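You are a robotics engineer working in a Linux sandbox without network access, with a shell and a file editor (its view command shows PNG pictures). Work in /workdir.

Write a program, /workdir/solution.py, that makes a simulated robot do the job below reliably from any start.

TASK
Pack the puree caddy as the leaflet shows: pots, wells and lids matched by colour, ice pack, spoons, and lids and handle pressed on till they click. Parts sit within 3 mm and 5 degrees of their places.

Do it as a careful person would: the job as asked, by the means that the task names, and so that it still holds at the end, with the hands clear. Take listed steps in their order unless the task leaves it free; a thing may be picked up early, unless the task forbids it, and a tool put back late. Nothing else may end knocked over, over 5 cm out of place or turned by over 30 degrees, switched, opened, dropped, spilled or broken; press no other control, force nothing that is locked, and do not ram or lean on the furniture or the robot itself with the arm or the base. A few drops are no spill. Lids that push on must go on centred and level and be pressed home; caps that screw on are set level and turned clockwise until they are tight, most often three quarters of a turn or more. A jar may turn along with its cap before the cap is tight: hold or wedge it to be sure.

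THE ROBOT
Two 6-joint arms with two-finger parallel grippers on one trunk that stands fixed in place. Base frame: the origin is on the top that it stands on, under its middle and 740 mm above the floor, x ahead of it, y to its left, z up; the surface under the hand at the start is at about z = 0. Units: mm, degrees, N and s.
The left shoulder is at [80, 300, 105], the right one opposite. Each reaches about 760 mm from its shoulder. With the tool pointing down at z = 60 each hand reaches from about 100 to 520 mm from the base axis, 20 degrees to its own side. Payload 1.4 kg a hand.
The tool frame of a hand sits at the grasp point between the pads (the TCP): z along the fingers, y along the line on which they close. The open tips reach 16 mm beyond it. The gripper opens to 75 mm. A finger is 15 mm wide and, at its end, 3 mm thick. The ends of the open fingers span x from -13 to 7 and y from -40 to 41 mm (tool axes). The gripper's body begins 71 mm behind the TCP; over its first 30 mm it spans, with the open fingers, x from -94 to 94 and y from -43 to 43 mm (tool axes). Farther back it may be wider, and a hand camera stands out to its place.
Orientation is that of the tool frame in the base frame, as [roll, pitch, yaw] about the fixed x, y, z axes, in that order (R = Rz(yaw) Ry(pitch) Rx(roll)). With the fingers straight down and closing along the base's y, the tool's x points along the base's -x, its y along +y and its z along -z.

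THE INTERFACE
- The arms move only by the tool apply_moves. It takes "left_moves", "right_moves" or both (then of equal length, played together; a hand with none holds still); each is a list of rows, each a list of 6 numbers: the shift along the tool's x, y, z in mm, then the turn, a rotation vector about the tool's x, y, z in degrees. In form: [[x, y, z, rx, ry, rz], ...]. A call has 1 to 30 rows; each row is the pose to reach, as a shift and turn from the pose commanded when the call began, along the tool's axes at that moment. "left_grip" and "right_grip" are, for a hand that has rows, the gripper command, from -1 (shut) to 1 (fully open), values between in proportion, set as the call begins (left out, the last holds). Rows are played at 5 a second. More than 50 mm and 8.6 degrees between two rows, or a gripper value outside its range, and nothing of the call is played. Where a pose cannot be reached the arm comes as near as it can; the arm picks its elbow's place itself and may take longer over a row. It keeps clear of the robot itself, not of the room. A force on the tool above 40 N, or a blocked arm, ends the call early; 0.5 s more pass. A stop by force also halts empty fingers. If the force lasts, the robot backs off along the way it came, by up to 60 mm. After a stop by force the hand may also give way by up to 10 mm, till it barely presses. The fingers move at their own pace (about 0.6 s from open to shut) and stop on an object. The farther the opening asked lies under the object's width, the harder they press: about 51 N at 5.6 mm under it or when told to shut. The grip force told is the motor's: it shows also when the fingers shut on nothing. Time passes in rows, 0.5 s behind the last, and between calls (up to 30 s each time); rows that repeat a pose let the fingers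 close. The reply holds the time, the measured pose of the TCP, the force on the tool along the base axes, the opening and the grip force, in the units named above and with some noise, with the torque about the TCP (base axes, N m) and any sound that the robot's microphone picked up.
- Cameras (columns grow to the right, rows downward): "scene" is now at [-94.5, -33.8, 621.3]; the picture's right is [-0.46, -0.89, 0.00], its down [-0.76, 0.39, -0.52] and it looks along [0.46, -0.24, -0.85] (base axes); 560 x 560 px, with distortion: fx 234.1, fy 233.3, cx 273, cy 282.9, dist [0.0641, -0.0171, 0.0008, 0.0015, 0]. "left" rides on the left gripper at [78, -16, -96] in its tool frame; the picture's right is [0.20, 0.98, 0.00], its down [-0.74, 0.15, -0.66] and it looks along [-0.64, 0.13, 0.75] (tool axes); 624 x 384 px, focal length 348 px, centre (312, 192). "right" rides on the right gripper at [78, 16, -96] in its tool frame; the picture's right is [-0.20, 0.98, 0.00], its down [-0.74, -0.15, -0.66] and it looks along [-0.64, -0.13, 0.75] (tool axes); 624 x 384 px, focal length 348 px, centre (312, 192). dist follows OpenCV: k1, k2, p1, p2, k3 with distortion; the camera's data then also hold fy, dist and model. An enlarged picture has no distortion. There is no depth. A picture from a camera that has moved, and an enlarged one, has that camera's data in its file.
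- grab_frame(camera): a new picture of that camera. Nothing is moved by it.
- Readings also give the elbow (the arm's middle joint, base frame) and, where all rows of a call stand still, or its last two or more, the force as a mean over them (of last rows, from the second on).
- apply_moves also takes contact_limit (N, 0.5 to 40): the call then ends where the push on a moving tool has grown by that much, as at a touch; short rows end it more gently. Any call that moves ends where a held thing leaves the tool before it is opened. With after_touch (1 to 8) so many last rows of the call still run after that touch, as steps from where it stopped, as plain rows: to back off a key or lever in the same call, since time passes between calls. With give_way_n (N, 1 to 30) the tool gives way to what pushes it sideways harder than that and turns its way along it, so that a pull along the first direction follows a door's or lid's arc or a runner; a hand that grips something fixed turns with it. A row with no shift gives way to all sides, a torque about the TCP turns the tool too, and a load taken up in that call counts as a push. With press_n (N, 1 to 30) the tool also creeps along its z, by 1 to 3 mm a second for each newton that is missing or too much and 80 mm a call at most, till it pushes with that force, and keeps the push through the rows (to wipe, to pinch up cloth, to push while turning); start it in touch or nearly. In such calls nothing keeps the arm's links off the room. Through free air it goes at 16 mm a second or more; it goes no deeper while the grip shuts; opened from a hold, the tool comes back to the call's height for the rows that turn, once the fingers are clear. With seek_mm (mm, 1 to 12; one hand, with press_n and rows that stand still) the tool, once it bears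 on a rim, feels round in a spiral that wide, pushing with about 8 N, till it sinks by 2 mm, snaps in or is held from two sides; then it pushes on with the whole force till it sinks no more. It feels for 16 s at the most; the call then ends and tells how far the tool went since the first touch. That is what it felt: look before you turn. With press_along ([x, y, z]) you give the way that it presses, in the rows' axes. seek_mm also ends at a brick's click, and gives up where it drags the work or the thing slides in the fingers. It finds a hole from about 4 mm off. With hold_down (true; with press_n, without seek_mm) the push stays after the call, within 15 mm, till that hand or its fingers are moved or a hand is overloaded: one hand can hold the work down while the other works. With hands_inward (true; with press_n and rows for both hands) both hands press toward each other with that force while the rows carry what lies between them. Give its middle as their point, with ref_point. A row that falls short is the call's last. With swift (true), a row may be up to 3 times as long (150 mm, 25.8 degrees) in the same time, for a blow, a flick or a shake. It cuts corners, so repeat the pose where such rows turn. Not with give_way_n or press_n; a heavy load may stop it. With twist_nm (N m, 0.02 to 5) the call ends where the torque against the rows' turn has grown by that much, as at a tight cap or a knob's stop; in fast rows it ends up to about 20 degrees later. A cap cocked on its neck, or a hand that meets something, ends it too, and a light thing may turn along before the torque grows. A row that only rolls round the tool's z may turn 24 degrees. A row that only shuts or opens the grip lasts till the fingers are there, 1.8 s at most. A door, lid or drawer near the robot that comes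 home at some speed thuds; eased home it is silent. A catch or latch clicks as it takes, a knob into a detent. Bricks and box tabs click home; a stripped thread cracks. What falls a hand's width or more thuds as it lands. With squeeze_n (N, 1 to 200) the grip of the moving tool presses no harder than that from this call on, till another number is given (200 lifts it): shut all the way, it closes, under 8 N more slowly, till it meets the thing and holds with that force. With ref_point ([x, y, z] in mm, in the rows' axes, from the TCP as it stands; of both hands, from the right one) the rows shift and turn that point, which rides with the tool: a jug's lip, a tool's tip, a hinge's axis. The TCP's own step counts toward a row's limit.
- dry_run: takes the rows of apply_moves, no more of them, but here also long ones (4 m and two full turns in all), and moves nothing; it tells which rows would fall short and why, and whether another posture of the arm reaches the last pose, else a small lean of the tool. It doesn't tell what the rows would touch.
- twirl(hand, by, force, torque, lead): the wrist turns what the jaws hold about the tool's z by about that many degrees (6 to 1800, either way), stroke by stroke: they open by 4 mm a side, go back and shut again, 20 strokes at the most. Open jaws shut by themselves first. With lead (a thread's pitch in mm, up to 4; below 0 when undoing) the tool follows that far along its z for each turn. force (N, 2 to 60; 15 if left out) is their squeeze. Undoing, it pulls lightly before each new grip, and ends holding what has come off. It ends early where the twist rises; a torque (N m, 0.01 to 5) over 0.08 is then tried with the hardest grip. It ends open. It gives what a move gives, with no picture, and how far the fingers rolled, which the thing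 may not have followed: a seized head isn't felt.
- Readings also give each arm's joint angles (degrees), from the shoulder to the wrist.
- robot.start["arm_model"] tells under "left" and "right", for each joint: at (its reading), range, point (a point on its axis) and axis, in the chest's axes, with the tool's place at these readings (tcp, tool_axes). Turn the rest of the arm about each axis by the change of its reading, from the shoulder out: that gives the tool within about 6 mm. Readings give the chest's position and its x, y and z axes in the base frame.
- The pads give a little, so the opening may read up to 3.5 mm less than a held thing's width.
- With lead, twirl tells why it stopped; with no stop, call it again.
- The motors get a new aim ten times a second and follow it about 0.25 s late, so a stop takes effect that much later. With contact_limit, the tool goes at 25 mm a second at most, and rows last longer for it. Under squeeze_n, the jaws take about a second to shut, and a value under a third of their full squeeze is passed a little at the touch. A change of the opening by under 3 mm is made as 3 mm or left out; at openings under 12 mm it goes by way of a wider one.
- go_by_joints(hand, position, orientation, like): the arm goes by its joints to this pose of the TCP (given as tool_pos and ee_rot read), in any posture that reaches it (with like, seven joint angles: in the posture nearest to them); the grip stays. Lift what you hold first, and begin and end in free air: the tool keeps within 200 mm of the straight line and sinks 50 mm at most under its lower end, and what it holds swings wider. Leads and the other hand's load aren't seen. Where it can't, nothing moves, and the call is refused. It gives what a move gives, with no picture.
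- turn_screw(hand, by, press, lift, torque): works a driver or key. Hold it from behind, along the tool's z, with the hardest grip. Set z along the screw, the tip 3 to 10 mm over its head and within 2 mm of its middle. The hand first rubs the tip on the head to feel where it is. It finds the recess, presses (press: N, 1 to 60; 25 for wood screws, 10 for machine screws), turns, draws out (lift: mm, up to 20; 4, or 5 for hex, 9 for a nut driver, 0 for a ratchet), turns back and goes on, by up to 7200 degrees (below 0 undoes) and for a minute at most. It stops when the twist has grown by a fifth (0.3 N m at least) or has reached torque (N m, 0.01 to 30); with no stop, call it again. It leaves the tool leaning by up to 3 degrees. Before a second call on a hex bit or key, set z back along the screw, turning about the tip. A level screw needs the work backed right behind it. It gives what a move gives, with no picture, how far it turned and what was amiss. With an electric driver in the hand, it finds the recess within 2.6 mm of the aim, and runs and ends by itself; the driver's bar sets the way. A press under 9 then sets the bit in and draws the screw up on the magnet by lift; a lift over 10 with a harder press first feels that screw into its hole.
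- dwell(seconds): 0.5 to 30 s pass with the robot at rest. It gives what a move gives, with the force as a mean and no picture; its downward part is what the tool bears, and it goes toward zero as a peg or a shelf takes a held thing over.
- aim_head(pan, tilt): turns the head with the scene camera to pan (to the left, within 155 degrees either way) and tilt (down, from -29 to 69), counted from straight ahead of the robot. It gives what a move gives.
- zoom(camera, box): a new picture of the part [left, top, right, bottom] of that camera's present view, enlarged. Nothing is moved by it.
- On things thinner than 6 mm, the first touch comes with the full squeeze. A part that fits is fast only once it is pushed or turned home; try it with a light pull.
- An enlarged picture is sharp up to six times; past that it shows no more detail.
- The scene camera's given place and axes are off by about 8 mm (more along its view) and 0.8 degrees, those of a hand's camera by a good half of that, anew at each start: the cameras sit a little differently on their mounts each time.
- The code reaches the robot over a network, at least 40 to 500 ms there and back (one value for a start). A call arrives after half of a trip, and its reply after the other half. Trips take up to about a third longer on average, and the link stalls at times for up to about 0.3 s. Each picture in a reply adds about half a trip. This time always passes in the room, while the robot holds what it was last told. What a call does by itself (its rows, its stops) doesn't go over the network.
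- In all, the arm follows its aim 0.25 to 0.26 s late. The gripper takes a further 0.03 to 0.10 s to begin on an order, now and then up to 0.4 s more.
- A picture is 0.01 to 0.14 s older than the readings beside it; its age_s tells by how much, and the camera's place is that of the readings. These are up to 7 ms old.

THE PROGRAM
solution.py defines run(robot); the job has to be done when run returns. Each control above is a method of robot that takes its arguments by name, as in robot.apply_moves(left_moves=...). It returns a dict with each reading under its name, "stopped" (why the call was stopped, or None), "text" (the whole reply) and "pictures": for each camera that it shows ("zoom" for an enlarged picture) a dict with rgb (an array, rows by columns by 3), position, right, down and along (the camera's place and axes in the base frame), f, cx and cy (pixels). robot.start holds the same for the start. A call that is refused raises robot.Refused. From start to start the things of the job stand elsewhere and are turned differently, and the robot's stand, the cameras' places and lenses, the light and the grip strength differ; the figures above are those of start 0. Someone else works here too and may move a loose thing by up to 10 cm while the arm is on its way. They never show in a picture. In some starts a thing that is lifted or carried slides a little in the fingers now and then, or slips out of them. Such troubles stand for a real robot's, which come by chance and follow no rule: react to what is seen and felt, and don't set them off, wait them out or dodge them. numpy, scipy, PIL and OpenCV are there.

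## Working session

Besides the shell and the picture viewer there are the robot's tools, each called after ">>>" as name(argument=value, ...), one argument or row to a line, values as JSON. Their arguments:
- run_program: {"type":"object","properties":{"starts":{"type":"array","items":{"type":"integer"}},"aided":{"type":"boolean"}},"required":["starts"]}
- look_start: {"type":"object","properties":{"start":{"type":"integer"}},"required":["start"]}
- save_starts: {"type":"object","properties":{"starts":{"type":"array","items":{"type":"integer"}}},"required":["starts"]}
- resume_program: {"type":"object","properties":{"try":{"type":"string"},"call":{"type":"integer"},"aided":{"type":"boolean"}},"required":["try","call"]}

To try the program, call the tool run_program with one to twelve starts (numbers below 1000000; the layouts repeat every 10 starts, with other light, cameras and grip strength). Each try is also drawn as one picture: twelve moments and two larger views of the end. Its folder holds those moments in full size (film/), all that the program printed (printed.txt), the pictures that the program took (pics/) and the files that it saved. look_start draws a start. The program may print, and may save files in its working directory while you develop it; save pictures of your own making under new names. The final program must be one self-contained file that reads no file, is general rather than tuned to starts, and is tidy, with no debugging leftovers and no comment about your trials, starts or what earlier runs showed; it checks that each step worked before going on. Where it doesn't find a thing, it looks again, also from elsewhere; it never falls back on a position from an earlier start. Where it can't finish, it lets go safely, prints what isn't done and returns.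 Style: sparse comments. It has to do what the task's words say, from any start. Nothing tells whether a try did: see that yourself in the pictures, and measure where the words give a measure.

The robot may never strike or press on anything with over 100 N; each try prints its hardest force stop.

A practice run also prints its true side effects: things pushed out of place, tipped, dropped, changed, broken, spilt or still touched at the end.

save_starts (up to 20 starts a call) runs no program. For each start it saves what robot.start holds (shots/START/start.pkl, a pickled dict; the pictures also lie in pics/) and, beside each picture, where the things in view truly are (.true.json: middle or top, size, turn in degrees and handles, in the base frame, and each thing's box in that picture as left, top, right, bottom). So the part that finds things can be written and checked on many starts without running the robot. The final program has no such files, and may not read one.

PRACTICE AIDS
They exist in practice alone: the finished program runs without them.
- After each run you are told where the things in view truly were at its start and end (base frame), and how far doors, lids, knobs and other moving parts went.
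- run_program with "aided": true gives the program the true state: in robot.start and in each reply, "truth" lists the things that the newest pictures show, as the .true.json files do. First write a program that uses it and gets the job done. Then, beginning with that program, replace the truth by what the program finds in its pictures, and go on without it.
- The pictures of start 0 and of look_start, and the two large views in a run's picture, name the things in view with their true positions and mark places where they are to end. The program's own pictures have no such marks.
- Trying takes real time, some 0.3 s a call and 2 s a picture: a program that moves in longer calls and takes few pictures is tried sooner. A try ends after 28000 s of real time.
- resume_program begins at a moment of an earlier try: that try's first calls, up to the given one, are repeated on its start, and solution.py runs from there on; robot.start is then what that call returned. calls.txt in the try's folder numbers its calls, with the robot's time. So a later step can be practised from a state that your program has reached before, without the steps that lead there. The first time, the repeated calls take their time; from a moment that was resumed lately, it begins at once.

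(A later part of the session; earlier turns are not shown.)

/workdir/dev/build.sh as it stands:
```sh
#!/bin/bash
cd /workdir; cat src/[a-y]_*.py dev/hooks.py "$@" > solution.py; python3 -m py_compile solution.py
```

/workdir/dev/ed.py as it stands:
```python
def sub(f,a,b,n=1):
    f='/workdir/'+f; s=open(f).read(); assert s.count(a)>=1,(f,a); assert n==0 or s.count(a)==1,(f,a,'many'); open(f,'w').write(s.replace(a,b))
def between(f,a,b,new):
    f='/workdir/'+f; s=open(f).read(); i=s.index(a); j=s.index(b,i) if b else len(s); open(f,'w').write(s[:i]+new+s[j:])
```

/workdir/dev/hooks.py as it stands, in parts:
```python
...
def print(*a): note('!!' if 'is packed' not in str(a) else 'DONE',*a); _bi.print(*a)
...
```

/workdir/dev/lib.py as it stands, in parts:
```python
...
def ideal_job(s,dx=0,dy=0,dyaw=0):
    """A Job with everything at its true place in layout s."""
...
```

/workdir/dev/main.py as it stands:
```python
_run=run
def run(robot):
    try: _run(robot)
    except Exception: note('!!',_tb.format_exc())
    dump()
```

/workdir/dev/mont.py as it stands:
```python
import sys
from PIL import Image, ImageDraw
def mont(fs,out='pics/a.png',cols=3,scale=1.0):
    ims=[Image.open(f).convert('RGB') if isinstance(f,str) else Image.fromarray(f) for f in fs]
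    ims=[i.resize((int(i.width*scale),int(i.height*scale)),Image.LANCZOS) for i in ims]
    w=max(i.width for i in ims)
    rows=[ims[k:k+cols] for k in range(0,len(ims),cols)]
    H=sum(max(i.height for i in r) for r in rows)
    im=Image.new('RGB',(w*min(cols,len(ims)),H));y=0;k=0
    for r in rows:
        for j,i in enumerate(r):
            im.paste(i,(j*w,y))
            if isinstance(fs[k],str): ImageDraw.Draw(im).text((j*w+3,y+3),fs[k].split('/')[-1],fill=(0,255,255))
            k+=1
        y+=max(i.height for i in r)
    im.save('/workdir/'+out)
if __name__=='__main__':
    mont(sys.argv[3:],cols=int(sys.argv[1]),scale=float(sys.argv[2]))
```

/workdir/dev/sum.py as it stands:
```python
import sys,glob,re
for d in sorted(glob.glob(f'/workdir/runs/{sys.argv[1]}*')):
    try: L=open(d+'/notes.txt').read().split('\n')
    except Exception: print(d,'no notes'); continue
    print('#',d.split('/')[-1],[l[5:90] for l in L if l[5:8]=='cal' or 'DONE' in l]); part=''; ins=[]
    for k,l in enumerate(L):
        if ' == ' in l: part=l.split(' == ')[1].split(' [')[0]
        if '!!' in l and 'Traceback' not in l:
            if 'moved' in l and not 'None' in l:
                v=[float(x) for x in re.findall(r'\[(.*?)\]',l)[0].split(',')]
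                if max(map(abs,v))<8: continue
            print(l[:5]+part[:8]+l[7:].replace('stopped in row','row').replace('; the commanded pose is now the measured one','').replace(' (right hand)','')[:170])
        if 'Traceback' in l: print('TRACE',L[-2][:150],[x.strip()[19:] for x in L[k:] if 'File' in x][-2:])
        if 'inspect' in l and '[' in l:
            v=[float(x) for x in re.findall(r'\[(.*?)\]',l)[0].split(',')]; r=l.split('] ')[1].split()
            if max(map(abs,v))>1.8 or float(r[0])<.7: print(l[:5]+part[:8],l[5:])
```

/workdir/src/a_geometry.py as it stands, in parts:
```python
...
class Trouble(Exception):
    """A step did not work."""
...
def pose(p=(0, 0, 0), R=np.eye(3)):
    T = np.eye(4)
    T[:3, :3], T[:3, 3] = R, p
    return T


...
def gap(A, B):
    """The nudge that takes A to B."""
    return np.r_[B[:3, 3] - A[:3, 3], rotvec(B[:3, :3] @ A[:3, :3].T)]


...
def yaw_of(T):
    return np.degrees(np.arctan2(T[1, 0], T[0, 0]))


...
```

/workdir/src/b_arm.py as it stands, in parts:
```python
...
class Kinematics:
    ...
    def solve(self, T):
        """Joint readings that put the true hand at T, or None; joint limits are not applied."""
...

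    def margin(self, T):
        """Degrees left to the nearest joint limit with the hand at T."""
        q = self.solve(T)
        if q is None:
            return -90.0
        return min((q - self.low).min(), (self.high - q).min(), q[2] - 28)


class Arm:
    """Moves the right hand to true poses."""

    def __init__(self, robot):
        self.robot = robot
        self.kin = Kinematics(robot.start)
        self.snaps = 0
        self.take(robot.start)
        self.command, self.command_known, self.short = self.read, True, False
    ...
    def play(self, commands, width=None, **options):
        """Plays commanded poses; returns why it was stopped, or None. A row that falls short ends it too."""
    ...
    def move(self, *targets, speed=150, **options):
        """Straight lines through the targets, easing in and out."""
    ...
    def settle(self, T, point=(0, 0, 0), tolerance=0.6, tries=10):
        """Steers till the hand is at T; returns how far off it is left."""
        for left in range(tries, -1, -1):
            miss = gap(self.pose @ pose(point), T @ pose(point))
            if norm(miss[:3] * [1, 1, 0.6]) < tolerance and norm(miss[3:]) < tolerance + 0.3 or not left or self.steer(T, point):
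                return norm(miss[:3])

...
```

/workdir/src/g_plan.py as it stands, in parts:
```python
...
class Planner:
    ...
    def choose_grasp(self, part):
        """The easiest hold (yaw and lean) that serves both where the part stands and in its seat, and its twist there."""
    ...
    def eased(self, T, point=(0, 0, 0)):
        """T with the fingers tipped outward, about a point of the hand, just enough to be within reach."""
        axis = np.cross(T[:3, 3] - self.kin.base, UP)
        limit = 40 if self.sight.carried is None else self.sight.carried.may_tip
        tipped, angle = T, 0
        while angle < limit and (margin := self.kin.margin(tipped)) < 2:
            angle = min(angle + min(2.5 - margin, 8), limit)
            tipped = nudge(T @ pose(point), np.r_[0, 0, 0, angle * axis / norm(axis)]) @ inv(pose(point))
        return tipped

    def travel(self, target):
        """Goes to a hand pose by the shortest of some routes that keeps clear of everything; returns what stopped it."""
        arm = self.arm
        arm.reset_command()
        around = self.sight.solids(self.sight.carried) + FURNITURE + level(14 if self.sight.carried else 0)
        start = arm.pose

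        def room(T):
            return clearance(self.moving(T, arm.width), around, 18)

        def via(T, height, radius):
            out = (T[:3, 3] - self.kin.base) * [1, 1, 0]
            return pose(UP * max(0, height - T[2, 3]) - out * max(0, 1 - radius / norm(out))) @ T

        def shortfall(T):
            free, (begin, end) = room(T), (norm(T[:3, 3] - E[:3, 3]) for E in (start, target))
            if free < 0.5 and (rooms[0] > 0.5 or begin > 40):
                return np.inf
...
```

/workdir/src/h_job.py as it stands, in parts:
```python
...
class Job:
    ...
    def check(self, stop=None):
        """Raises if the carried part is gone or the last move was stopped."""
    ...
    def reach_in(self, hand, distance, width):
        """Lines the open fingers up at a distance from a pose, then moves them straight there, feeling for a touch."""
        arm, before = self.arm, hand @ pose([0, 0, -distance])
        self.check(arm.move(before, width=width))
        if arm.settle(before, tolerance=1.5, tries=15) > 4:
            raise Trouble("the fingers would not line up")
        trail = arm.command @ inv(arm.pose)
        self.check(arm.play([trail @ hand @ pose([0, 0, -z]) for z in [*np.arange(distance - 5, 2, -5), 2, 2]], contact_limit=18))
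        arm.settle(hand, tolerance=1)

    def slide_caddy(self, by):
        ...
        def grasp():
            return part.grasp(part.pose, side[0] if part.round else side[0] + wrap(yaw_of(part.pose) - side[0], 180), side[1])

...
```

>>> run_program(
  starts=[21,7,30,38,33,34],
)

```text
start 21: the program ran to its end; ended at 600 s after 550 calls; force stops 0; side effects: none; picture: runs/023_start21/film.png
truly, at the start (base frame, mm): puree caddy middle [279.0, -237.0, 15.0], turned -95.0 degrees; carrot puree pot middle [330.0, 59.0, 39.0], turned -112.0 degrees; pea puree pot middle [250.0, -41.0, 39.0], turned -92.0 degrees; plum puree pot middle [335.0, -37.0, 39.0], turned -72.0 degrees; banana puree pot middle [245.0, 55.0, 39.0], turned -52.0 degrees; ice pack middle [432.0, 16.0, 35.0], turned -87.0 degrees; feeding spoon middle [395.0, -440.0, 71.0], turned -90.0 degrees; feeding spoon middle [395.0, -520.0, 71.0], turned -90.0 degrees; orange pot lid middle [240.0, -528.0, 15.0], turned -90.0 degrees; green pot lid middle [325.0, -432.0, 15.0], turned -90.0 degrees; purple pot lid middle [240.0, -432.0, 15.0], turned -90.0 degrees; yellow pot lid middle [325.0, -528.0, 15.0], turned -90.0 degrees; caddy handle middle [437.0, -480.0, 70.0], turned -90.0 degrees; right caddy parts board middle [325.0, -480.0, 17.0], turned -90.0 degrees; small laundry bin middle [305.0, -735.0, 38.0], turned -90.0 degrees; orange t-shirt middle [317.0, -742.0, 33.0], its own corners (two of the hem, then the upper outer ends) [[262.0, -773.0, 6.0], [273.0, -707.0, 6.0], [298.0, -658.0, 8.0], [345.0, -766.0, 5.0]], the middle of its top edge [317.0, -680.0, 31.0], 21% lying open
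truly, at the end (base frame, mm): puree caddy middle [279.0, -237.0, 15.0], turned -95.0 degrees; carrot puree pot middle [331.0, -199.0, 31.0], turned -93.0 degrees; pea puree pot middle [326.0, -282.0, 31.0], turned -91.0 degrees; plum puree pot middle [232.0, -193.0, 31.0], turned -95.0 degrees; banana puree pot middle [225.0, -275.0, 31.0], turned -95.0 degrees; ice pack middle [279.0, -237.0, 37.0], turned -94.0 degrees; feeding spoon middle [219.0, -334.0, 66.0], turned -95.0 degrees; feeding spoon middle [322.0, -341.0, 66.0], turned -95.0 degrees; orange pot lid middle [331.0, -199.0, 55.0], turned -70.0 degrees; green pot lid middle [326.0, -282.0, 55.0], turned -70.0 degrees; purple pot lid middle [232.0, -193.0, 55.0], turned 10.0 degrees; yellow pot lid middle [225.0, -275.0, 55.0], turned -110.0 degrees; caddy handle middle [279.0, -237.0, 67.0], turned -95.0 degrees; right caddy parts board middle [325.0, -480.0, 17.0], turned -90.0 degrees; small laundry bin middle [305.0, -735.0, 38.0], turned -90.0 degrees; orange t-shirt middle [317.0, -742.0, 33.0], its own corners (two of the hem, then the upper outer ends) [[262.0, -773.0, 6.0], [273.0, -707.0, 6.0], [298.0, -658.0, 8.0], [345.0, -766.0, 5.0]], the middle of its top edge [317.0, -680.0, 31.0], 21% lying open
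The caddy is packed.

start 7: the program ran to its end; ended at 941 s after 626 calls; force stops 0; side effects: none; picture: runs/023_start7/film.png
truly, at the start (base frame, mm): puree caddy middle [290.0, -225.0, 15.0], turned -96.0 degrees; carrot puree pot middle [330.0, 66.0, 39.0], turned -116.0 degrees; pea puree pot middle [244.0, -29.0, 39.0], turned -96.0 degrees; plum puree pot middle [329.0, -30.0, 39.0], turned -76.0 degrees; banana puree pot middle [245.0, 67.0, 39.0], turned -56.0 degrees; ice pack middle [429.0, 16.0, 35.0], turned -91.0 degrees; feeding spoon middle [376.0, -431.0, 71.0], turned -89.0 degrees; feeding spoon middle [378.0, -511.0, 71.0], turned -89.0 degrees; orange pot lid middle [223.0, -522.0, 15.0], turned -89.0 degrees; green pot lid middle [306.0, -425.0, 15.0], turned -89.0 degrees; purple pot lid middle [221.0, -426.0, 15.0], turned -89.0 degrees; yellow pot lid middle [308.0, -521.0, 15.0], turned -89.0 degrees; caddy handle middle [419.0, -471.0, 70.0], turned -89.0 degrees; right caddy parts board middle [307.0, -473.0, 17.0], turned -89.0 degrees; small laundry bin middle [305.0, -735.0, 38.0], turned -90.0 degrees; orange t-shirt middle [317.0, -742.0, 33.0], its own corners (two of the hem, then the upper outer ends) [[262.0, -773.0, 6.0], [273.0, -707.0, 6.0], [298.0, -658.0, 8.0], [345.0, -766.0, 5.0]], the middle of its top edge [317.0, -680.0, 31.0], 21% lying open
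truly, at the end (base frame, mm): puree caddy middle [290.0, -225.0, 15.0], turned -96.0 degrees; carrot puree pot middle [344.0, -188.0, 31.0], turned -96.0 degrees; pea puree pot middle [336.0, -272.0, 31.0], turned -94.0 degrees; plum puree pot middle [245.0, -179.0, 31.0], turned -98.0 degrees; banana puree pot middle [237.0, -261.0, 31.0], turned -96.0 degrees; ice pack middle [291.0, -225.0, 37.0], turned -95.0 degrees; feeding spoon middle [229.0, -321.0, 66.0], turned -95.0 degrees; feeding spoon middle [332.0, -331.0, 66.0], turned -99.0 degrees; orange pot lid middle [344.0, -188.0, 55.0], turned -47.0 degrees; green pot lid middle [336.0, -272.0, 55.0], turned -49.0 degrees; purple pot lid middle [245.0, -179.0, 55.0], turned -9.0 degrees; yellow pot lid middle [237.0, -261.0, 55.0], turned -49.0 degrees; caddy handle middle [290.0, -225.0, 67.0], turned -95.0 degrees; right caddy parts board middle [307.0, -473.0, 17.0], turned -89.0 degrees; small laundry bin middle [305.0, -735.0, 38.0], turned -90.0 degrees; orange t-shirt middle [317.0, -742.0, 33.0], its own corners (two of the hem, then the upper outer ends) [[262.0, -773.0, 6.0], [273.0, -707.0, 6.0], [298.0, -658.0, 8.0], [345.0, -766.0, 5.0]], the middle of its top edge [317.0, -680.0, 31.0], 21% lying open
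Trying again: the fingers would not line up.
Trying again: the fingers would not line up.
Trying again: the fingers would not line up.
The caddy is packed.

start 30: the program ran to its end; ended at 611 s after 537 calls; force stops 0; side effects: none; picture: runs/023_start30/film.png
truly, at the start (base frame, mm): puree caddy middle [284.0, -241.0, 15.0], turned -91.0 degrees; carrot puree pot middle [318.0, 69.0, 39.0], turned -112.0 degrees; pea puree pot middle [238.0, -32.0, 39.0], turned -92.0 degrees; plum puree pot middle [323.0, -27.0, 39.0], turned -72.0 degrees; banana puree pot middle [233.0, 64.0, 39.0], turned -52.0 degrees; ice pack middle [420.0, 26.0, 35.0], turned -87.0 degrees; feeding spoon middle [395.0, -440.0, 71.0], turned -90.0 degrees; feeding spoon middle [395.0, -520.0, 71.0], turned -90.0 degrees; orange pot lid middle [240.0, -528.0, 15.0], turned -90.0 degrees; green pot lid middle [325.0, -432.0, 15.0], turned -90.0 degrees; purple pot lid middle [240.0, -432.0, 15.0], turned -90.0 degrees; yellow pot lid middle [325.0, -528.0, 15.0], turned -90.0 degrees; caddy handle middle [437.0, -480.0, 70.0], turned -90.0 degrees; right caddy parts board middle [325.0, -480.0, 17.0], turned -90.0 degrees; small laundry bin middle [305.0, -735.0, 38.0], turned -90.0 degrees; orange t-shirt middle [317.0, -742.0, 33.0], its own corners (two of the hem, then the upper outer ends) [[262.0, -773.0, 6.0], [273.0, -707.0, 6.0], [298.0, -658.0, 8.0], [345.0, -766.0, 5.0]], the middle of its top edge [317.0, -680.0, 31.0], 21% lying open
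truly, at the end (base frame, mm): puree caddy middle [284.0, -241.0, 15.0], turned -91.0 degrees; carrot puree pot middle [334.0, -201.0, 31.0], turned -91.0 degrees; pea puree pot middle [332.0, -285.0, 31.0], turned -92.0 degrees; plum puree pot middle [234.0, -198.0, 31.0], turned -92.0 degrees; banana puree pot middle [232.0, -282.0, 31.0], turned -91.0 degrees; ice pack middle [284.0, -242.0, 37.0], turned -91.0 degrees; feeding spoon middle [229.0, -341.0, 66.0], turned -92.0 degrees; feeding spoon middle [333.0, -343.0, 66.0], turned -92.0 degrees; orange pot lid middle [334.0, -201.0, 55.0], turned -70.0 degrees; green pot lid middle [332.0, -285.0, 55.0], turned -90.0 degrees; purple pot lid middle [234.0, -198.0, 55.0], turned -10.0 degrees; yellow pot lid middle [232.0, -282.0, 55.0], turned -110.0 degrees; caddy handle middle [284.0, -241.0, 67.0], turned -92.0 degrees; right caddy parts board middle [325.0, -480.0, 17.0], turned -90.0 degrees; small laundry bin middle [305.0, -735.0, 38.0], turned -90.0 degrees; orange t-shirt middle [317.0, -742.0, 33.0], its own corners (two of the hem, then the upper outer ends) [[262.0, -773.0, 6.0], [273.0, -707.0, 6.0], [298.0, -658.0, 8.0], [345.0, -766.0, 5.0]], the middle of its top edge [317.0, -680.0, 31.0], 21% lying open
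The caddy is packed.

start 38: the program ran to its end; ended at 802 s after 545 calls; force stops 0; side effects: none; picture: runs/023_start38/film.png
truly, at the start (base frame, mm): puree caddy middle [288.0, -237.0, 15.0], turned -95.0 degrees; carrot puree pot middle [331.0, 65.0, 39.0], turned -121.0 degrees; pea puree pot middle [237.0, -22.0, 39.0], turned -101.0 degrees; plum puree pot middle [321.0, -31.0, 39.0], turned -81.0 degrees; banana puree pot middle [246.0, 73.0, 39.0], turned -61.0 degrees; ice pack middle [426.0, 7.0, 35.0], turned -96.0 degrees; feeding spoon middle [395.0, -440.0, 71.0], turned -90.0 degrees; feeding spoon middle [395.0, -520.0, 71.0], turned -90.0 degrees; orange pot lid middle [240.0, -528.0, 15.0], turned -90.0 degrees; green pot lid middle [325.0, -432.0, 15.0], turned -90.0 degrees; purple pot lid middle [240.0, -432.0, 15.0], turned -90.0 degrees; yellow pot lid middle [325.0, -528.0, 15.0], turned -90.0 degrees; caddy handle middle [437.0, -480.0, 70.0], turned -90.0 degrees; right caddy parts board middle [325.0, -480.0, 17.0], turned -90.0 degrees; small laundry bin middle [305.0, -735.0, 38.0], turned -90.0 degrees; orange t-shirt middle [317.0, -742.0, 33.0], its own corners (two of the hem, then the upper outer ends) [[262.0, -773.0, 6.0], [273.0, -707.0, 6.0], [298.0, -658.0, 8.0], [345.0, -766.0, 5.0]], the middle of its top edge [317.0, -680.0, 31.0], 21% lying open
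truly, at the end (base frame, mm): puree caddy middle [289.0, -237.0, 15.0], turned -95.0 degrees; carrot puree pot middle [341.0, -201.0, 31.0], turned -94.0 degrees; pea puree pot middle [336.0, -284.0, 31.0], turned -94.0 degrees; plum puree pot middle [242.0, -191.0, 31.0], turned -95.0 degrees; banana puree pot middle [235.0, -274.0, 31.0], turned -94.0 degrees; ice pack middle [288.0, -237.0, 37.0], turned -95.0 degrees; feeding spoon middle [229.0, -333.0, 66.0], turned -94.0 degrees; feeding spoon middle [332.0, -342.0, 66.0], turned -95.0 degrees; orange pot lid middle [341.0, -201.0, 55.0], turned -30.0 degrees; green pot lid middle [336.0, -284.0, 55.0], turned -71.0 degrees; purple pot lid middle [242.0, -191.0, 55.0], turned -30.0 degrees; yellow pot lid middle [235.0, -274.0, 55.0], turned -110.0 degrees; caddy handle middle [289.0, -237.0, 67.0], turned 85.0 degrees; right caddy parts board middle [325.0, -480.0, 17.0], turned -90.0 degrees; small laundry bin middle [305.0, -735.0, 38.0], turned -90.0 degrees; orange t-shirt middle [317.0, -742.0, 33.0], its own corners (two of the hem, then the upper outer ends) [[262.0, -773.0, 6.0], [273.0, -707.0, 6.0], [298.0, -658.0, 8.0], [345.0, -766.0, 5.0]], the middle of its top edge [317.0, -680.0, 31.0], 21% lying open
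The caddy is packed.

start 33: the program ran to its end; ended at 797 s after 565 calls; force stops 0; side effects: none; picture: runs/023_start33/film.png
truly, at the start (base frame, mm): puree caddy middle [266.0, -226.0, 15.0], turned -88.0 degrees; carrot puree pot middle [330.0, 77.0, 39.0], turned -110.0 degrees; pea puree pot middle [253.0, -26.0, 39.0], turned -90.0 degrees; plum puree pot middle [338.0, -19.0, 39.0], turned -70.0 degrees; banana puree pot middle [245.0, 70.0, 39.0], turned -50.0 degrees; ice pack middle [434.0, 37.0, 35.0], turned -85.0 degrees; feeding spoon middle [375.0, -442.0, 71.0], turned -87.0 degrees; feeding spoon middle [379.0, -522.0, 71.0], turned -87.0 degrees; orange pot lid middle [225.0, -539.0, 15.0], turned -87.0 degrees; green pot lid middle [304.0, -438.0, 15.0], turned -87.0 degrees; purple pot lid middle [220.0, -443.0, 15.0], turned -87.0 degrees; yellow pot lid middle [310.0, -534.0, 15.0], turned -87.0 degrees; caddy handle middle [419.0, -480.0, 70.0], turned -87.0 degrees; right caddy parts board middle [307.0, -486.0, 17.0], turned -87.0 degrees; small laundry bin middle [305.0, -735.0, 38.0], turned -90.0 degrees; orange t-shirt middle [317.0, -742.0, 33.0], its own corners (two of the hem, then the upper outer ends) [[262.0, -773.0, 6.0], [273.0, -707.0, 6.0], [298.0, -658.0, 8.0], [345.0, -766.0, 5.0]], the middle of its top edge [317.0, -680.0, 31.0], 21% lying open
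truly, at the end (base frame, mm): puree caddy middle [266.0, -226.0, 15.0], turned -88.0 degrees; carrot puree pot middle [314.0, -182.0, 31.0], turned -88.0 degrees; pea puree pot middle [317.0, -266.0, 31.0], turned -89.0 degrees; plum puree pot middle [215.0, -185.0, 31.0], turned -89.0 degrees; banana puree pot middle [217.0, -269.0, 31.0], turned -89.0 degrees; ice pack middle [266.0, -226.0, 37.0], turned -89.0 degrees; feeding spoon middle [217.0, -327.0, 66.0], turned -88.0 degrees; feeding spoon middle [320.0, -324.0, 66.0], turned -88.0 degrees; orange pot lid middle [314.0, -182.0, 55.0], turned -67.0 degrees; green pot lid middle [317.0, -266.0, 55.0], turned -87.0 degrees; purple pot lid middle [215.0, -185.0, 55.0], turned -7.0 degrees; yellow pot lid middle [217.0, -269.0, 55.0], turned -47.0 degrees; caddy handle middle [266.0, -226.0, 67.0], turned -89.0 degrees; right caddy parts board middle [307.0, -486.0, 17.0], turned -87.0 degrees; small laundry bin middle [305.0, -735.0, 38.0], turned -90.0 degrees; orange t-shirt middle [317.0, -742.0, 33.0], its own corners (two of the hem, then the upper outer ends) [[262.0, -773.0, 6.0], [273.0, -707.0, 6.0], [298.0, -658.0, 8.0], [345.0, -766.0, 5.0]], the middle of its top edge [317.0, -680.0, 31.0], 21% lying open
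The caddy is packed.

start 34: the program ran to its end; ended at 628 s after 569 calls; force stops 0; side effects: none; picture: runs/023_start34/film.png
truly, at the start (base frame, mm): puree caddy middle [262.0, -242.0, 15.0], turned -89.0 degrees; carrot puree pot middle [315.0, 65.0, 39.0], turned -109.0 degrees; pea puree pot middle [240.0, -39.0, 39.0], turned -89.0 degrees; plum puree pot middle [325.0, -31.0, 39.0], turned -69.0 degrees; banana puree pot middle [230.0, 56.0, 39.0], turned -49.0 degrees; ice pack middle [419.0, 27.0, 35.0], turned -84.0 degrees; feeding spoon middle [392.0, -442.0, 71.0], turned -89.0 degrees; feeding spoon middle [393.0, -522.0, 71.0], turned -89.0 degrees; orange pot lid middle [238.0, -532.0, 15.0], turned -89.0 degrees; green pot lid middle [322.0, -435.0, 15.0], turned -89.0 degrees; purple pot lid middle [237.0, -436.0, 15.0], turned -89.0 degrees; yellow pot lid middle [323.0, -531.0, 15.0], turned -89.0 degrees; caddy handle middle [435.0, -481.0, 70.0], turned -89.0 degrees; right caddy parts board middle [323.0, -483.0, 17.0], turned -89.0 degrees; small laundry bin middle [305.0, -735.0, 38.0], turned -90.0 degrees; orange t-shirt middle [317.0, -742.0, 33.0], its own corners (two of the hem, then the upper outer ends) [[262.0, -773.0, 6.0], [273.0, -707.0, 6.0], [298.0, -658.0, 8.0], [345.0, -766.0, 5.0]], the middle of its top edge [317.0, -680.0, 31.0], 21% lying open
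truly, at the end (base frame, mm): puree caddy middle [262.0, -243.0, 15.0], turned -89.0 degrees; carrot puree pot middle [311.0, -199.0, 31.0], turned -89.0 degrees; pea puree pot middle [313.0, -284.0, 31.0], turned -89.0 degrees; plum puree pot middle [211.0, -201.0, 31.0], turned -90.0 degrees; banana puree pot middle [213.0, -285.0, 31.0], turned -89.0 degrees; ice pack middle [261.0, -242.0, 37.0], turned -89.0 degrees; feeding spoon middle [211.0, -343.0, 66.0], turned -88.0 degrees; feeding spoon middle [315.0, -343.0, 66.0], turned -90.0 degrees; orange pot lid middle [311.0, -199.0, 55.0], turned -29.0 degrees; green pot lid middle [313.0, -284.0, 55.0], turned -89.0 degrees; purple pot lid middle [211.0, -201.0, 55.0], turned -9.0 degrees; yellow pot lid middle [213.0, -285.0, 55.0], turned -109.0 degrees; caddy handle middle [262.0, -243.0, 67.0], turned -89.0 degrees; right caddy parts board middle [323.0, -483.0, 17.0], turned -89.0 degrees; small laundry bin middle [305.0, -735.0, 38.0], turned -90.0 degrees; orange t-shirt middle [317.0, -742.0, 33.0], its own corners (two of the hem, then the upper outer ends) [[262.0, -773.0, 6.0], [273.0, -707.0, 6.0], [298.0, -658.0, 8.0], [345.0, -766.0, 5.0]], the middle of its top edge [317.0, -680.0, 31.0], 21% lying open
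The caddy is packed.
```

```bash
cd /workdir; python3 dev/sum.py $(ls runs | tail -1 | cut -c1-3) | head -70
```

```text
# 023_start21 ['cal [284.6,-239.9,30.] -94.82 16 [12.4,9.1]', 'DONE The caddy is packed.']
 195 banana pmeasure_held [1.6,0.2,-3.7,-0.3,1.6,-0.]
 203 banana pmeasure_held [-2.9,-1.2,4.6,0.2,-2.9,-1.]
 302 green li   inspect [1.9,1.1,-0.5,1.,-0.3,0.] 0.94 210.00
 359 yellow lmeasure_held [-2.8,1.4,6.2,-0.1,-2.6,0.]
 369 yellow lmeasure_held [2.3,-0.3,-6.1,-0.4,2.9,-0.]
 413 ice packmeasure_held [-3.8,-0.5,1.4,0.2,0.4,-0.4]
 472 far spoomeasure_held [1.2,-0.4,-3.4,0.2,0.4,-0.1]
 479 far spoomeasure_held [-0.4,-0.3,3.8,-0.,-0.2,0.]
# 023_start30 ['cal [277.7,-244.,30.] -91.53 16 [-17.9,5.6]', 'DONE The caddy is packed.']
 256 orange l lower False [-0.8,-0.4,5.8,-0.,0.,0.1] [3.8,1.8,13.7]
 261 orange lmeasure_held [-0.6,-1.2,6.8,0.,-0.6,-0.]
 427 ice packmeasure_held [0.9,-0.2,-1.6,2.3,0.9,-0.7]
 438 ice packmeasure_held [-0.9,0.,1.1,-2.6,-0.9,0.5]
# 023_start33 ['cal [266.1,-228.1,30.] -88.67 16 [-2.4,-14.4]', 'DONE The caddy is packed.']
 246 banana p moved banana pot [17.1,-61.3,0.8,3.]
 356 green li moved near spoon [8.9,0.3,-0.3,0.2]
 422 purple l moved near spoon [-13.3,0.8,0.5,-0.1]
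 558 ice packmeasure_held [-1.7,0.4,-5.2,-0.2,-0.4,-0.3]
 574 ice packmeasure_held [1.1,-0.6,4.7,-0.7,0.2,0.]
# 023_start34 ['cal [261.3,-242.3,30.] -89.60 16 [9.7,-12.1]', 'DONE The caddy is packed.']
  71 carrot pmeasure_held [-3.3,0.,0.,-0.3,-1.4,-1.]
  78 carrot pmeasure_held [2.2,-0.1,-2.4,0.2,1.3,1.]
 427 ice packmeasure_held [-3.3,1.3,-1.3,1.4,-1.2,-1.6]
 551 near spo lower False [-1.4,-0.2,23.,0.,-0.,-0.1] [-0.5,1.9,16.4]
# 023_start38 ['cal [306.4,-239.2,30.] -94.70 16 [18.8,-8.5]', 'DONE The caddy is packed.']
 109 carrot pmeasure_held [-2.2,-0.9,2.,-0.1,-2.5,0.]
 147 pea pot moved pea pot [14.5,27.,-0.3,0.]
# 023_start7 ['cal [301.4,-226.4,30.] -96.24 16 [-4.3,-9.5]', 'DONE The caddy is packed.']
 152 pea pot moved pea pot [6.5,37.8,-0.4,0.]
 289 banana pmeasure_held [1.9,1.,-1.8,-0.5,1.1,-0.]
 352 orange lmeasure_held [-1.6,-1.3,0.3,0.2,3.2,-0.]
 657 far spoomeasure_held [0.9,1.2,-2.8,-0.2,-0.2,-0.]
 726 near spomeasure_held [1.8,1.4,-2.6,-0.,-0.7,0.]
 784 handle SHORT steer [' row 1 (row 1: joint 4 at its end (1 is at the shoulder); short by 3.0 mm and 1.0 degrees)'] [425.7,-474.9,144.6,-0.9,0.5,90.4]
 788 handle SHORT steer [' row 1 (row 1: joint 4 at its end (1 is at the shoulder); short by 3.0 mm and 1.0 degrees)'] [425.9,-474.4,144.6,-0.9,0.5,90.4]
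 789 handle SHORT steer [' row 1 (row 1: joint 4 at its end (1 is at the shoulder); short by 3.0 mm and 1.0 degrees)'] [425.9,-474.6,144.8,-1.,0.5,90.3]
 795 handle SHORT steer [' row 2 (row 2: joint 4 at its end (1 is at the shoulder); short by 3.0 mm and 1.0 degrees)'] [426.8,-474.8,145.6,-1.1,0.4,89.9]
 797 handle SHORT steer [' row 1 (row 1: joint 4 at its end (1 is at the shoulder); short by 5.0 mm and 1.0 degrees)'] [426.8,-474.8,145.6,-1.1,0.4,89.9]
 800 handle SHORT steer [' row 1 (row 1: joint 4 at its end (1 is at the shoulder); short by 6.0 mm and 1.0 degrees)'] [425.4,-475.1,144.2,-0.8,0.3,89.9]
 800 handle Trying again: the fingers would not line up.
 803 handle SHORT move [' row 1 (row 1: joint 4 at its end (1 is at the shoulder); short by 5.0 mm and 0.0 degrees)'] [425.2,-475.,144.9,-0.9,0.3,89.9]
 815 handle SHORT steer [' row 2 (row 2: joint 4 at its end (1 is at the shoulder); short by 3.0 mm and 1.0 degrees)'] [425.6,-475.2,145.5,-1.,0.6,90.2]
 826 handle SHORT steer [' row 1 (row 1: joint 4 at its end (1 is at the shoulder); short by 5.0 mm and 1.0 degrees)'] [425.7,-474.4,145.7,-1.,0.3,89.9]
 828 handle SHORT steer [' row 1 (row 1: joint 4 at its end (1 is at the shoulder); short by 3.0 mm and 1.0 degrees)'] [425.1,-474.1,145.3,-0.9,0.3,89.9]
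 830 handle SHORT steer [' row 1 (row 1: joint 4 at its end (1 is at the shoulder); short by 3.0 mm and 1.0 degrees)'] [424.9,-474.1,145.2,-0.9,0.3,89.9]
 831 handle Trying again: the fingers would not line up.
 834 handle SHORT move [' row 2 (row 2: joint 4 at its end (1 is at the shoulder); short by 16.0 mm and 0.0 degrees)'] [424.3,-475.1,148.,-1.3,0.4,89.7]
 845 handle SHORT steer [' row 1 (row 1: joint 4 at its end (1 is at the shoulder); short by 5.0 mm and 1.0 degrees)'] [425.5,-475.2,145.8,-0.9,0.6,90.4]
 850 handle SHORT steer [' row 1 (row 1: joint 4 at its end (1 is at the shoulder); short by 5.0 mm and 1.0 degrees)'] [425.6,-475.8,145.9,-1.1,0.5,90.3]
 856 handle SHORT steer [' row 1 (row 1: joint 4 at its end (1 is at the shoulder); short by 6.0 mm and 1.0 degrees)'] [424.6,-473.9,142.9,-0.5,0.2,89.9]
 857 handle SHORT steer [' row 1 (row 1: joint 4 at its end (1 is at the shoulder); short by 4.0 mm and 0.0 degrees)'] [425.4,-474.6,144.1,-0.7,0.2,89.8]
 858 handle SHORT steer [' row 1 (row 1: joint 4 at its end (1 is at the shoulder); short by 3.0 mm and 0.0 degrees)'] [425.8,-475.1,144.8,-0.8,0.3,89.8]
 859 handle SHORT steer [' row 1 (row 1: joint 4 at its end (1 is at the shoulder); short by 3.0 mm and 0.0 degrees)'] [426.,-474.7,144.9,-0.8,0.4,89.9]
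 862 handle SHORT steer [' row 1 (row 1: joint 4 at its end (1 is at the shoulder); short by 5.0 mm and 1.0 degrees)'] [426.1,-474.9,145.1,-0.9,0.4,89.9]
 862 handle Trying again: the fingers would not line up.
 865 handle SHORT move [' row 1 (row 1: joint 4 at its end (1 is at the shoulder); short by 5.0 mm and 0.0 degrees)'] [425.5,-473.4,146.9,-1.1,0.5,90.]
 898 handle SHORT pick [' row 3 (row 3: joint 4 at its end (1 is at the shoulder); short by 6.0 mm and 0.0 degrees)'] [427.2,-474.2,138.9,-0.3,0.1,90.3]
```

```bash
cd /workdir/dev; python3 - <<'E'
from ed import *
between('src/h_job.py',"        arm, before = self.arm, hand @ pose","        arm.settle(hand, tolerance=1)\n",'''        arm = self.arm
        before, *way = [self.plan.eased(hand @ pose([0, 0, -z]), (0, 0, 12)) for z in [*np.arange(distance, 2, -5), 2, 2]]
        self.check(arm.move(before, width=width))
        if arm.settle(before, tolerance=1.5, tries=15) > 4:
            raise Trouble("the fingers would not line up")
        trail = arm.command @ inv(arm.pose)
        self.check(arm.play([trail @ T for T in way], contact_limit=18))
''')
sub('src/g_plan.py',"(margin := self.kin.margin(tipped)) < 2:\n            angle = min(angle + min(2.5 - margin, 8), limit)","(margin := self.kin.margin(tipped)) < 2:\n            angle = min(angle + min(2.5 - margin, 8), limit)")
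E
cat > t.py <<'E'
from lib import *
for s in (7,8,2,3):
    j=ideal_job(s); S=j.sight; j.arm.meets_body=lambda T:False; k=j.arm.kin
    for p in S.parts[:-1]: p.pose=S.caddy@p.seat
    p=S.parts[-1]; print(s,j.plan.choose_grasp(p))
    for name,T in (('rack',p.pose),('seat',S.caddy@p.seat)):
      for turn in (0,180):
        for lean in (0,10,20):
            H=p.grasp(T,yaw_of(T)+turn,lean); q=k.solve(H); q2=k.solve(H@pose([0,0,-44])); e=j.plan.eased(H@pose([0,0,-44]),(0,0,12))
            if s==7: print(name,turn,lean,q[3:].round(),q2[3:].round(),gap(H,e).round(),k.margin(e).round())
E
python3 t.py
```

```text
7 ((np.float64(91.0), 0), 0)
rack 0 0 [82. 91. 59.] [95. 91. 59.] [-2.  1. 44. -3. -7. -0.] 8.0
rack 0 10 [76. 99. 62.] [87. 99. 63.] [-0.  8. 43. -0. -1. -0.] 3.0
rack 0 20 [ 70. 109.  64.] [ 80. 109.  66.] [-0. 15. 41.  0.  0.  0.] 8.0
rack 180 0 [  78.   91. -111.] [  88.   91. -111.] [-1.  0. 44. -1. -2.  0.] 4.0
rack 180 10 [  85.   82. -115.] [  97.   82. -116.] [-1. -7. 43. -4. -7.  0.] 2.0
rack 180 20 [  93.   73. -119.] [ 107.   73. -121.] [ -7. -12.  40. -18. -36.  -0.] -4.0
seat 0 0 [ 72.  90. 105.] [ 82.  90. 105.] [ 0.  0. 44.  0.  0.  0.] 6.0
seat 0 10 [ 77.  99. 111.] [ 87.  99. 113.] [ 1.  8. 43.  0. -1. -0.] 2.0
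seat 0 20 [ 82. 108. 118.] [ 92. 107. 121.] [ -6.  12.  40.  14. -37.   0.] -6.0
seat 180 0 [ 72.  90. -58.] [ 82.  90. -58.] [ 0.  0. 44.  0.  0.  0.] 6.0
seat 180 10 [ 68.  81. -63.] [ 79.  81. -64.] [-1. -8. 43.  0.  0.  0.] 9.0
seat 180 20 [ 66.  71. -68.] [ 77.  71. -72.] [ -2. -15.  41.   0.   0.   0.] 11.0
8 ((np.float64(-90.0), 15), 0)
2 ((np.float64(-95.0), 15), 0)
3 ((np.float64(-87.0), 15), 0)
```

```bash
cd /workdir/dev; python3 - <<'E'
from ed import *
between('src/b_arm.py',"    def margin(self","class Arm",'''    def margin(self, T, joints=6):
        """Degrees left to the nearest limit of the first so many joints, with the hand at T."""
        q = self.solve(T)
        if q is None:
            return -90.0
        return min(np.minimum(q - self.low, self.high - q)[:joints].min(), q[2] - 28)


''')
sub('src/g_plan.py',"(margin := self.kin.margin(tipped)) < 2:\n            angle = min(angle + min(2.5 - margin, 8), limit)","(margin := self.kin.margin(tipped, 4)) < 2.5:\n            angle = min(angle + min(3 - margin, 8), limit)")
E
./build.sh dev/main.py
```

```text
(no output)
```

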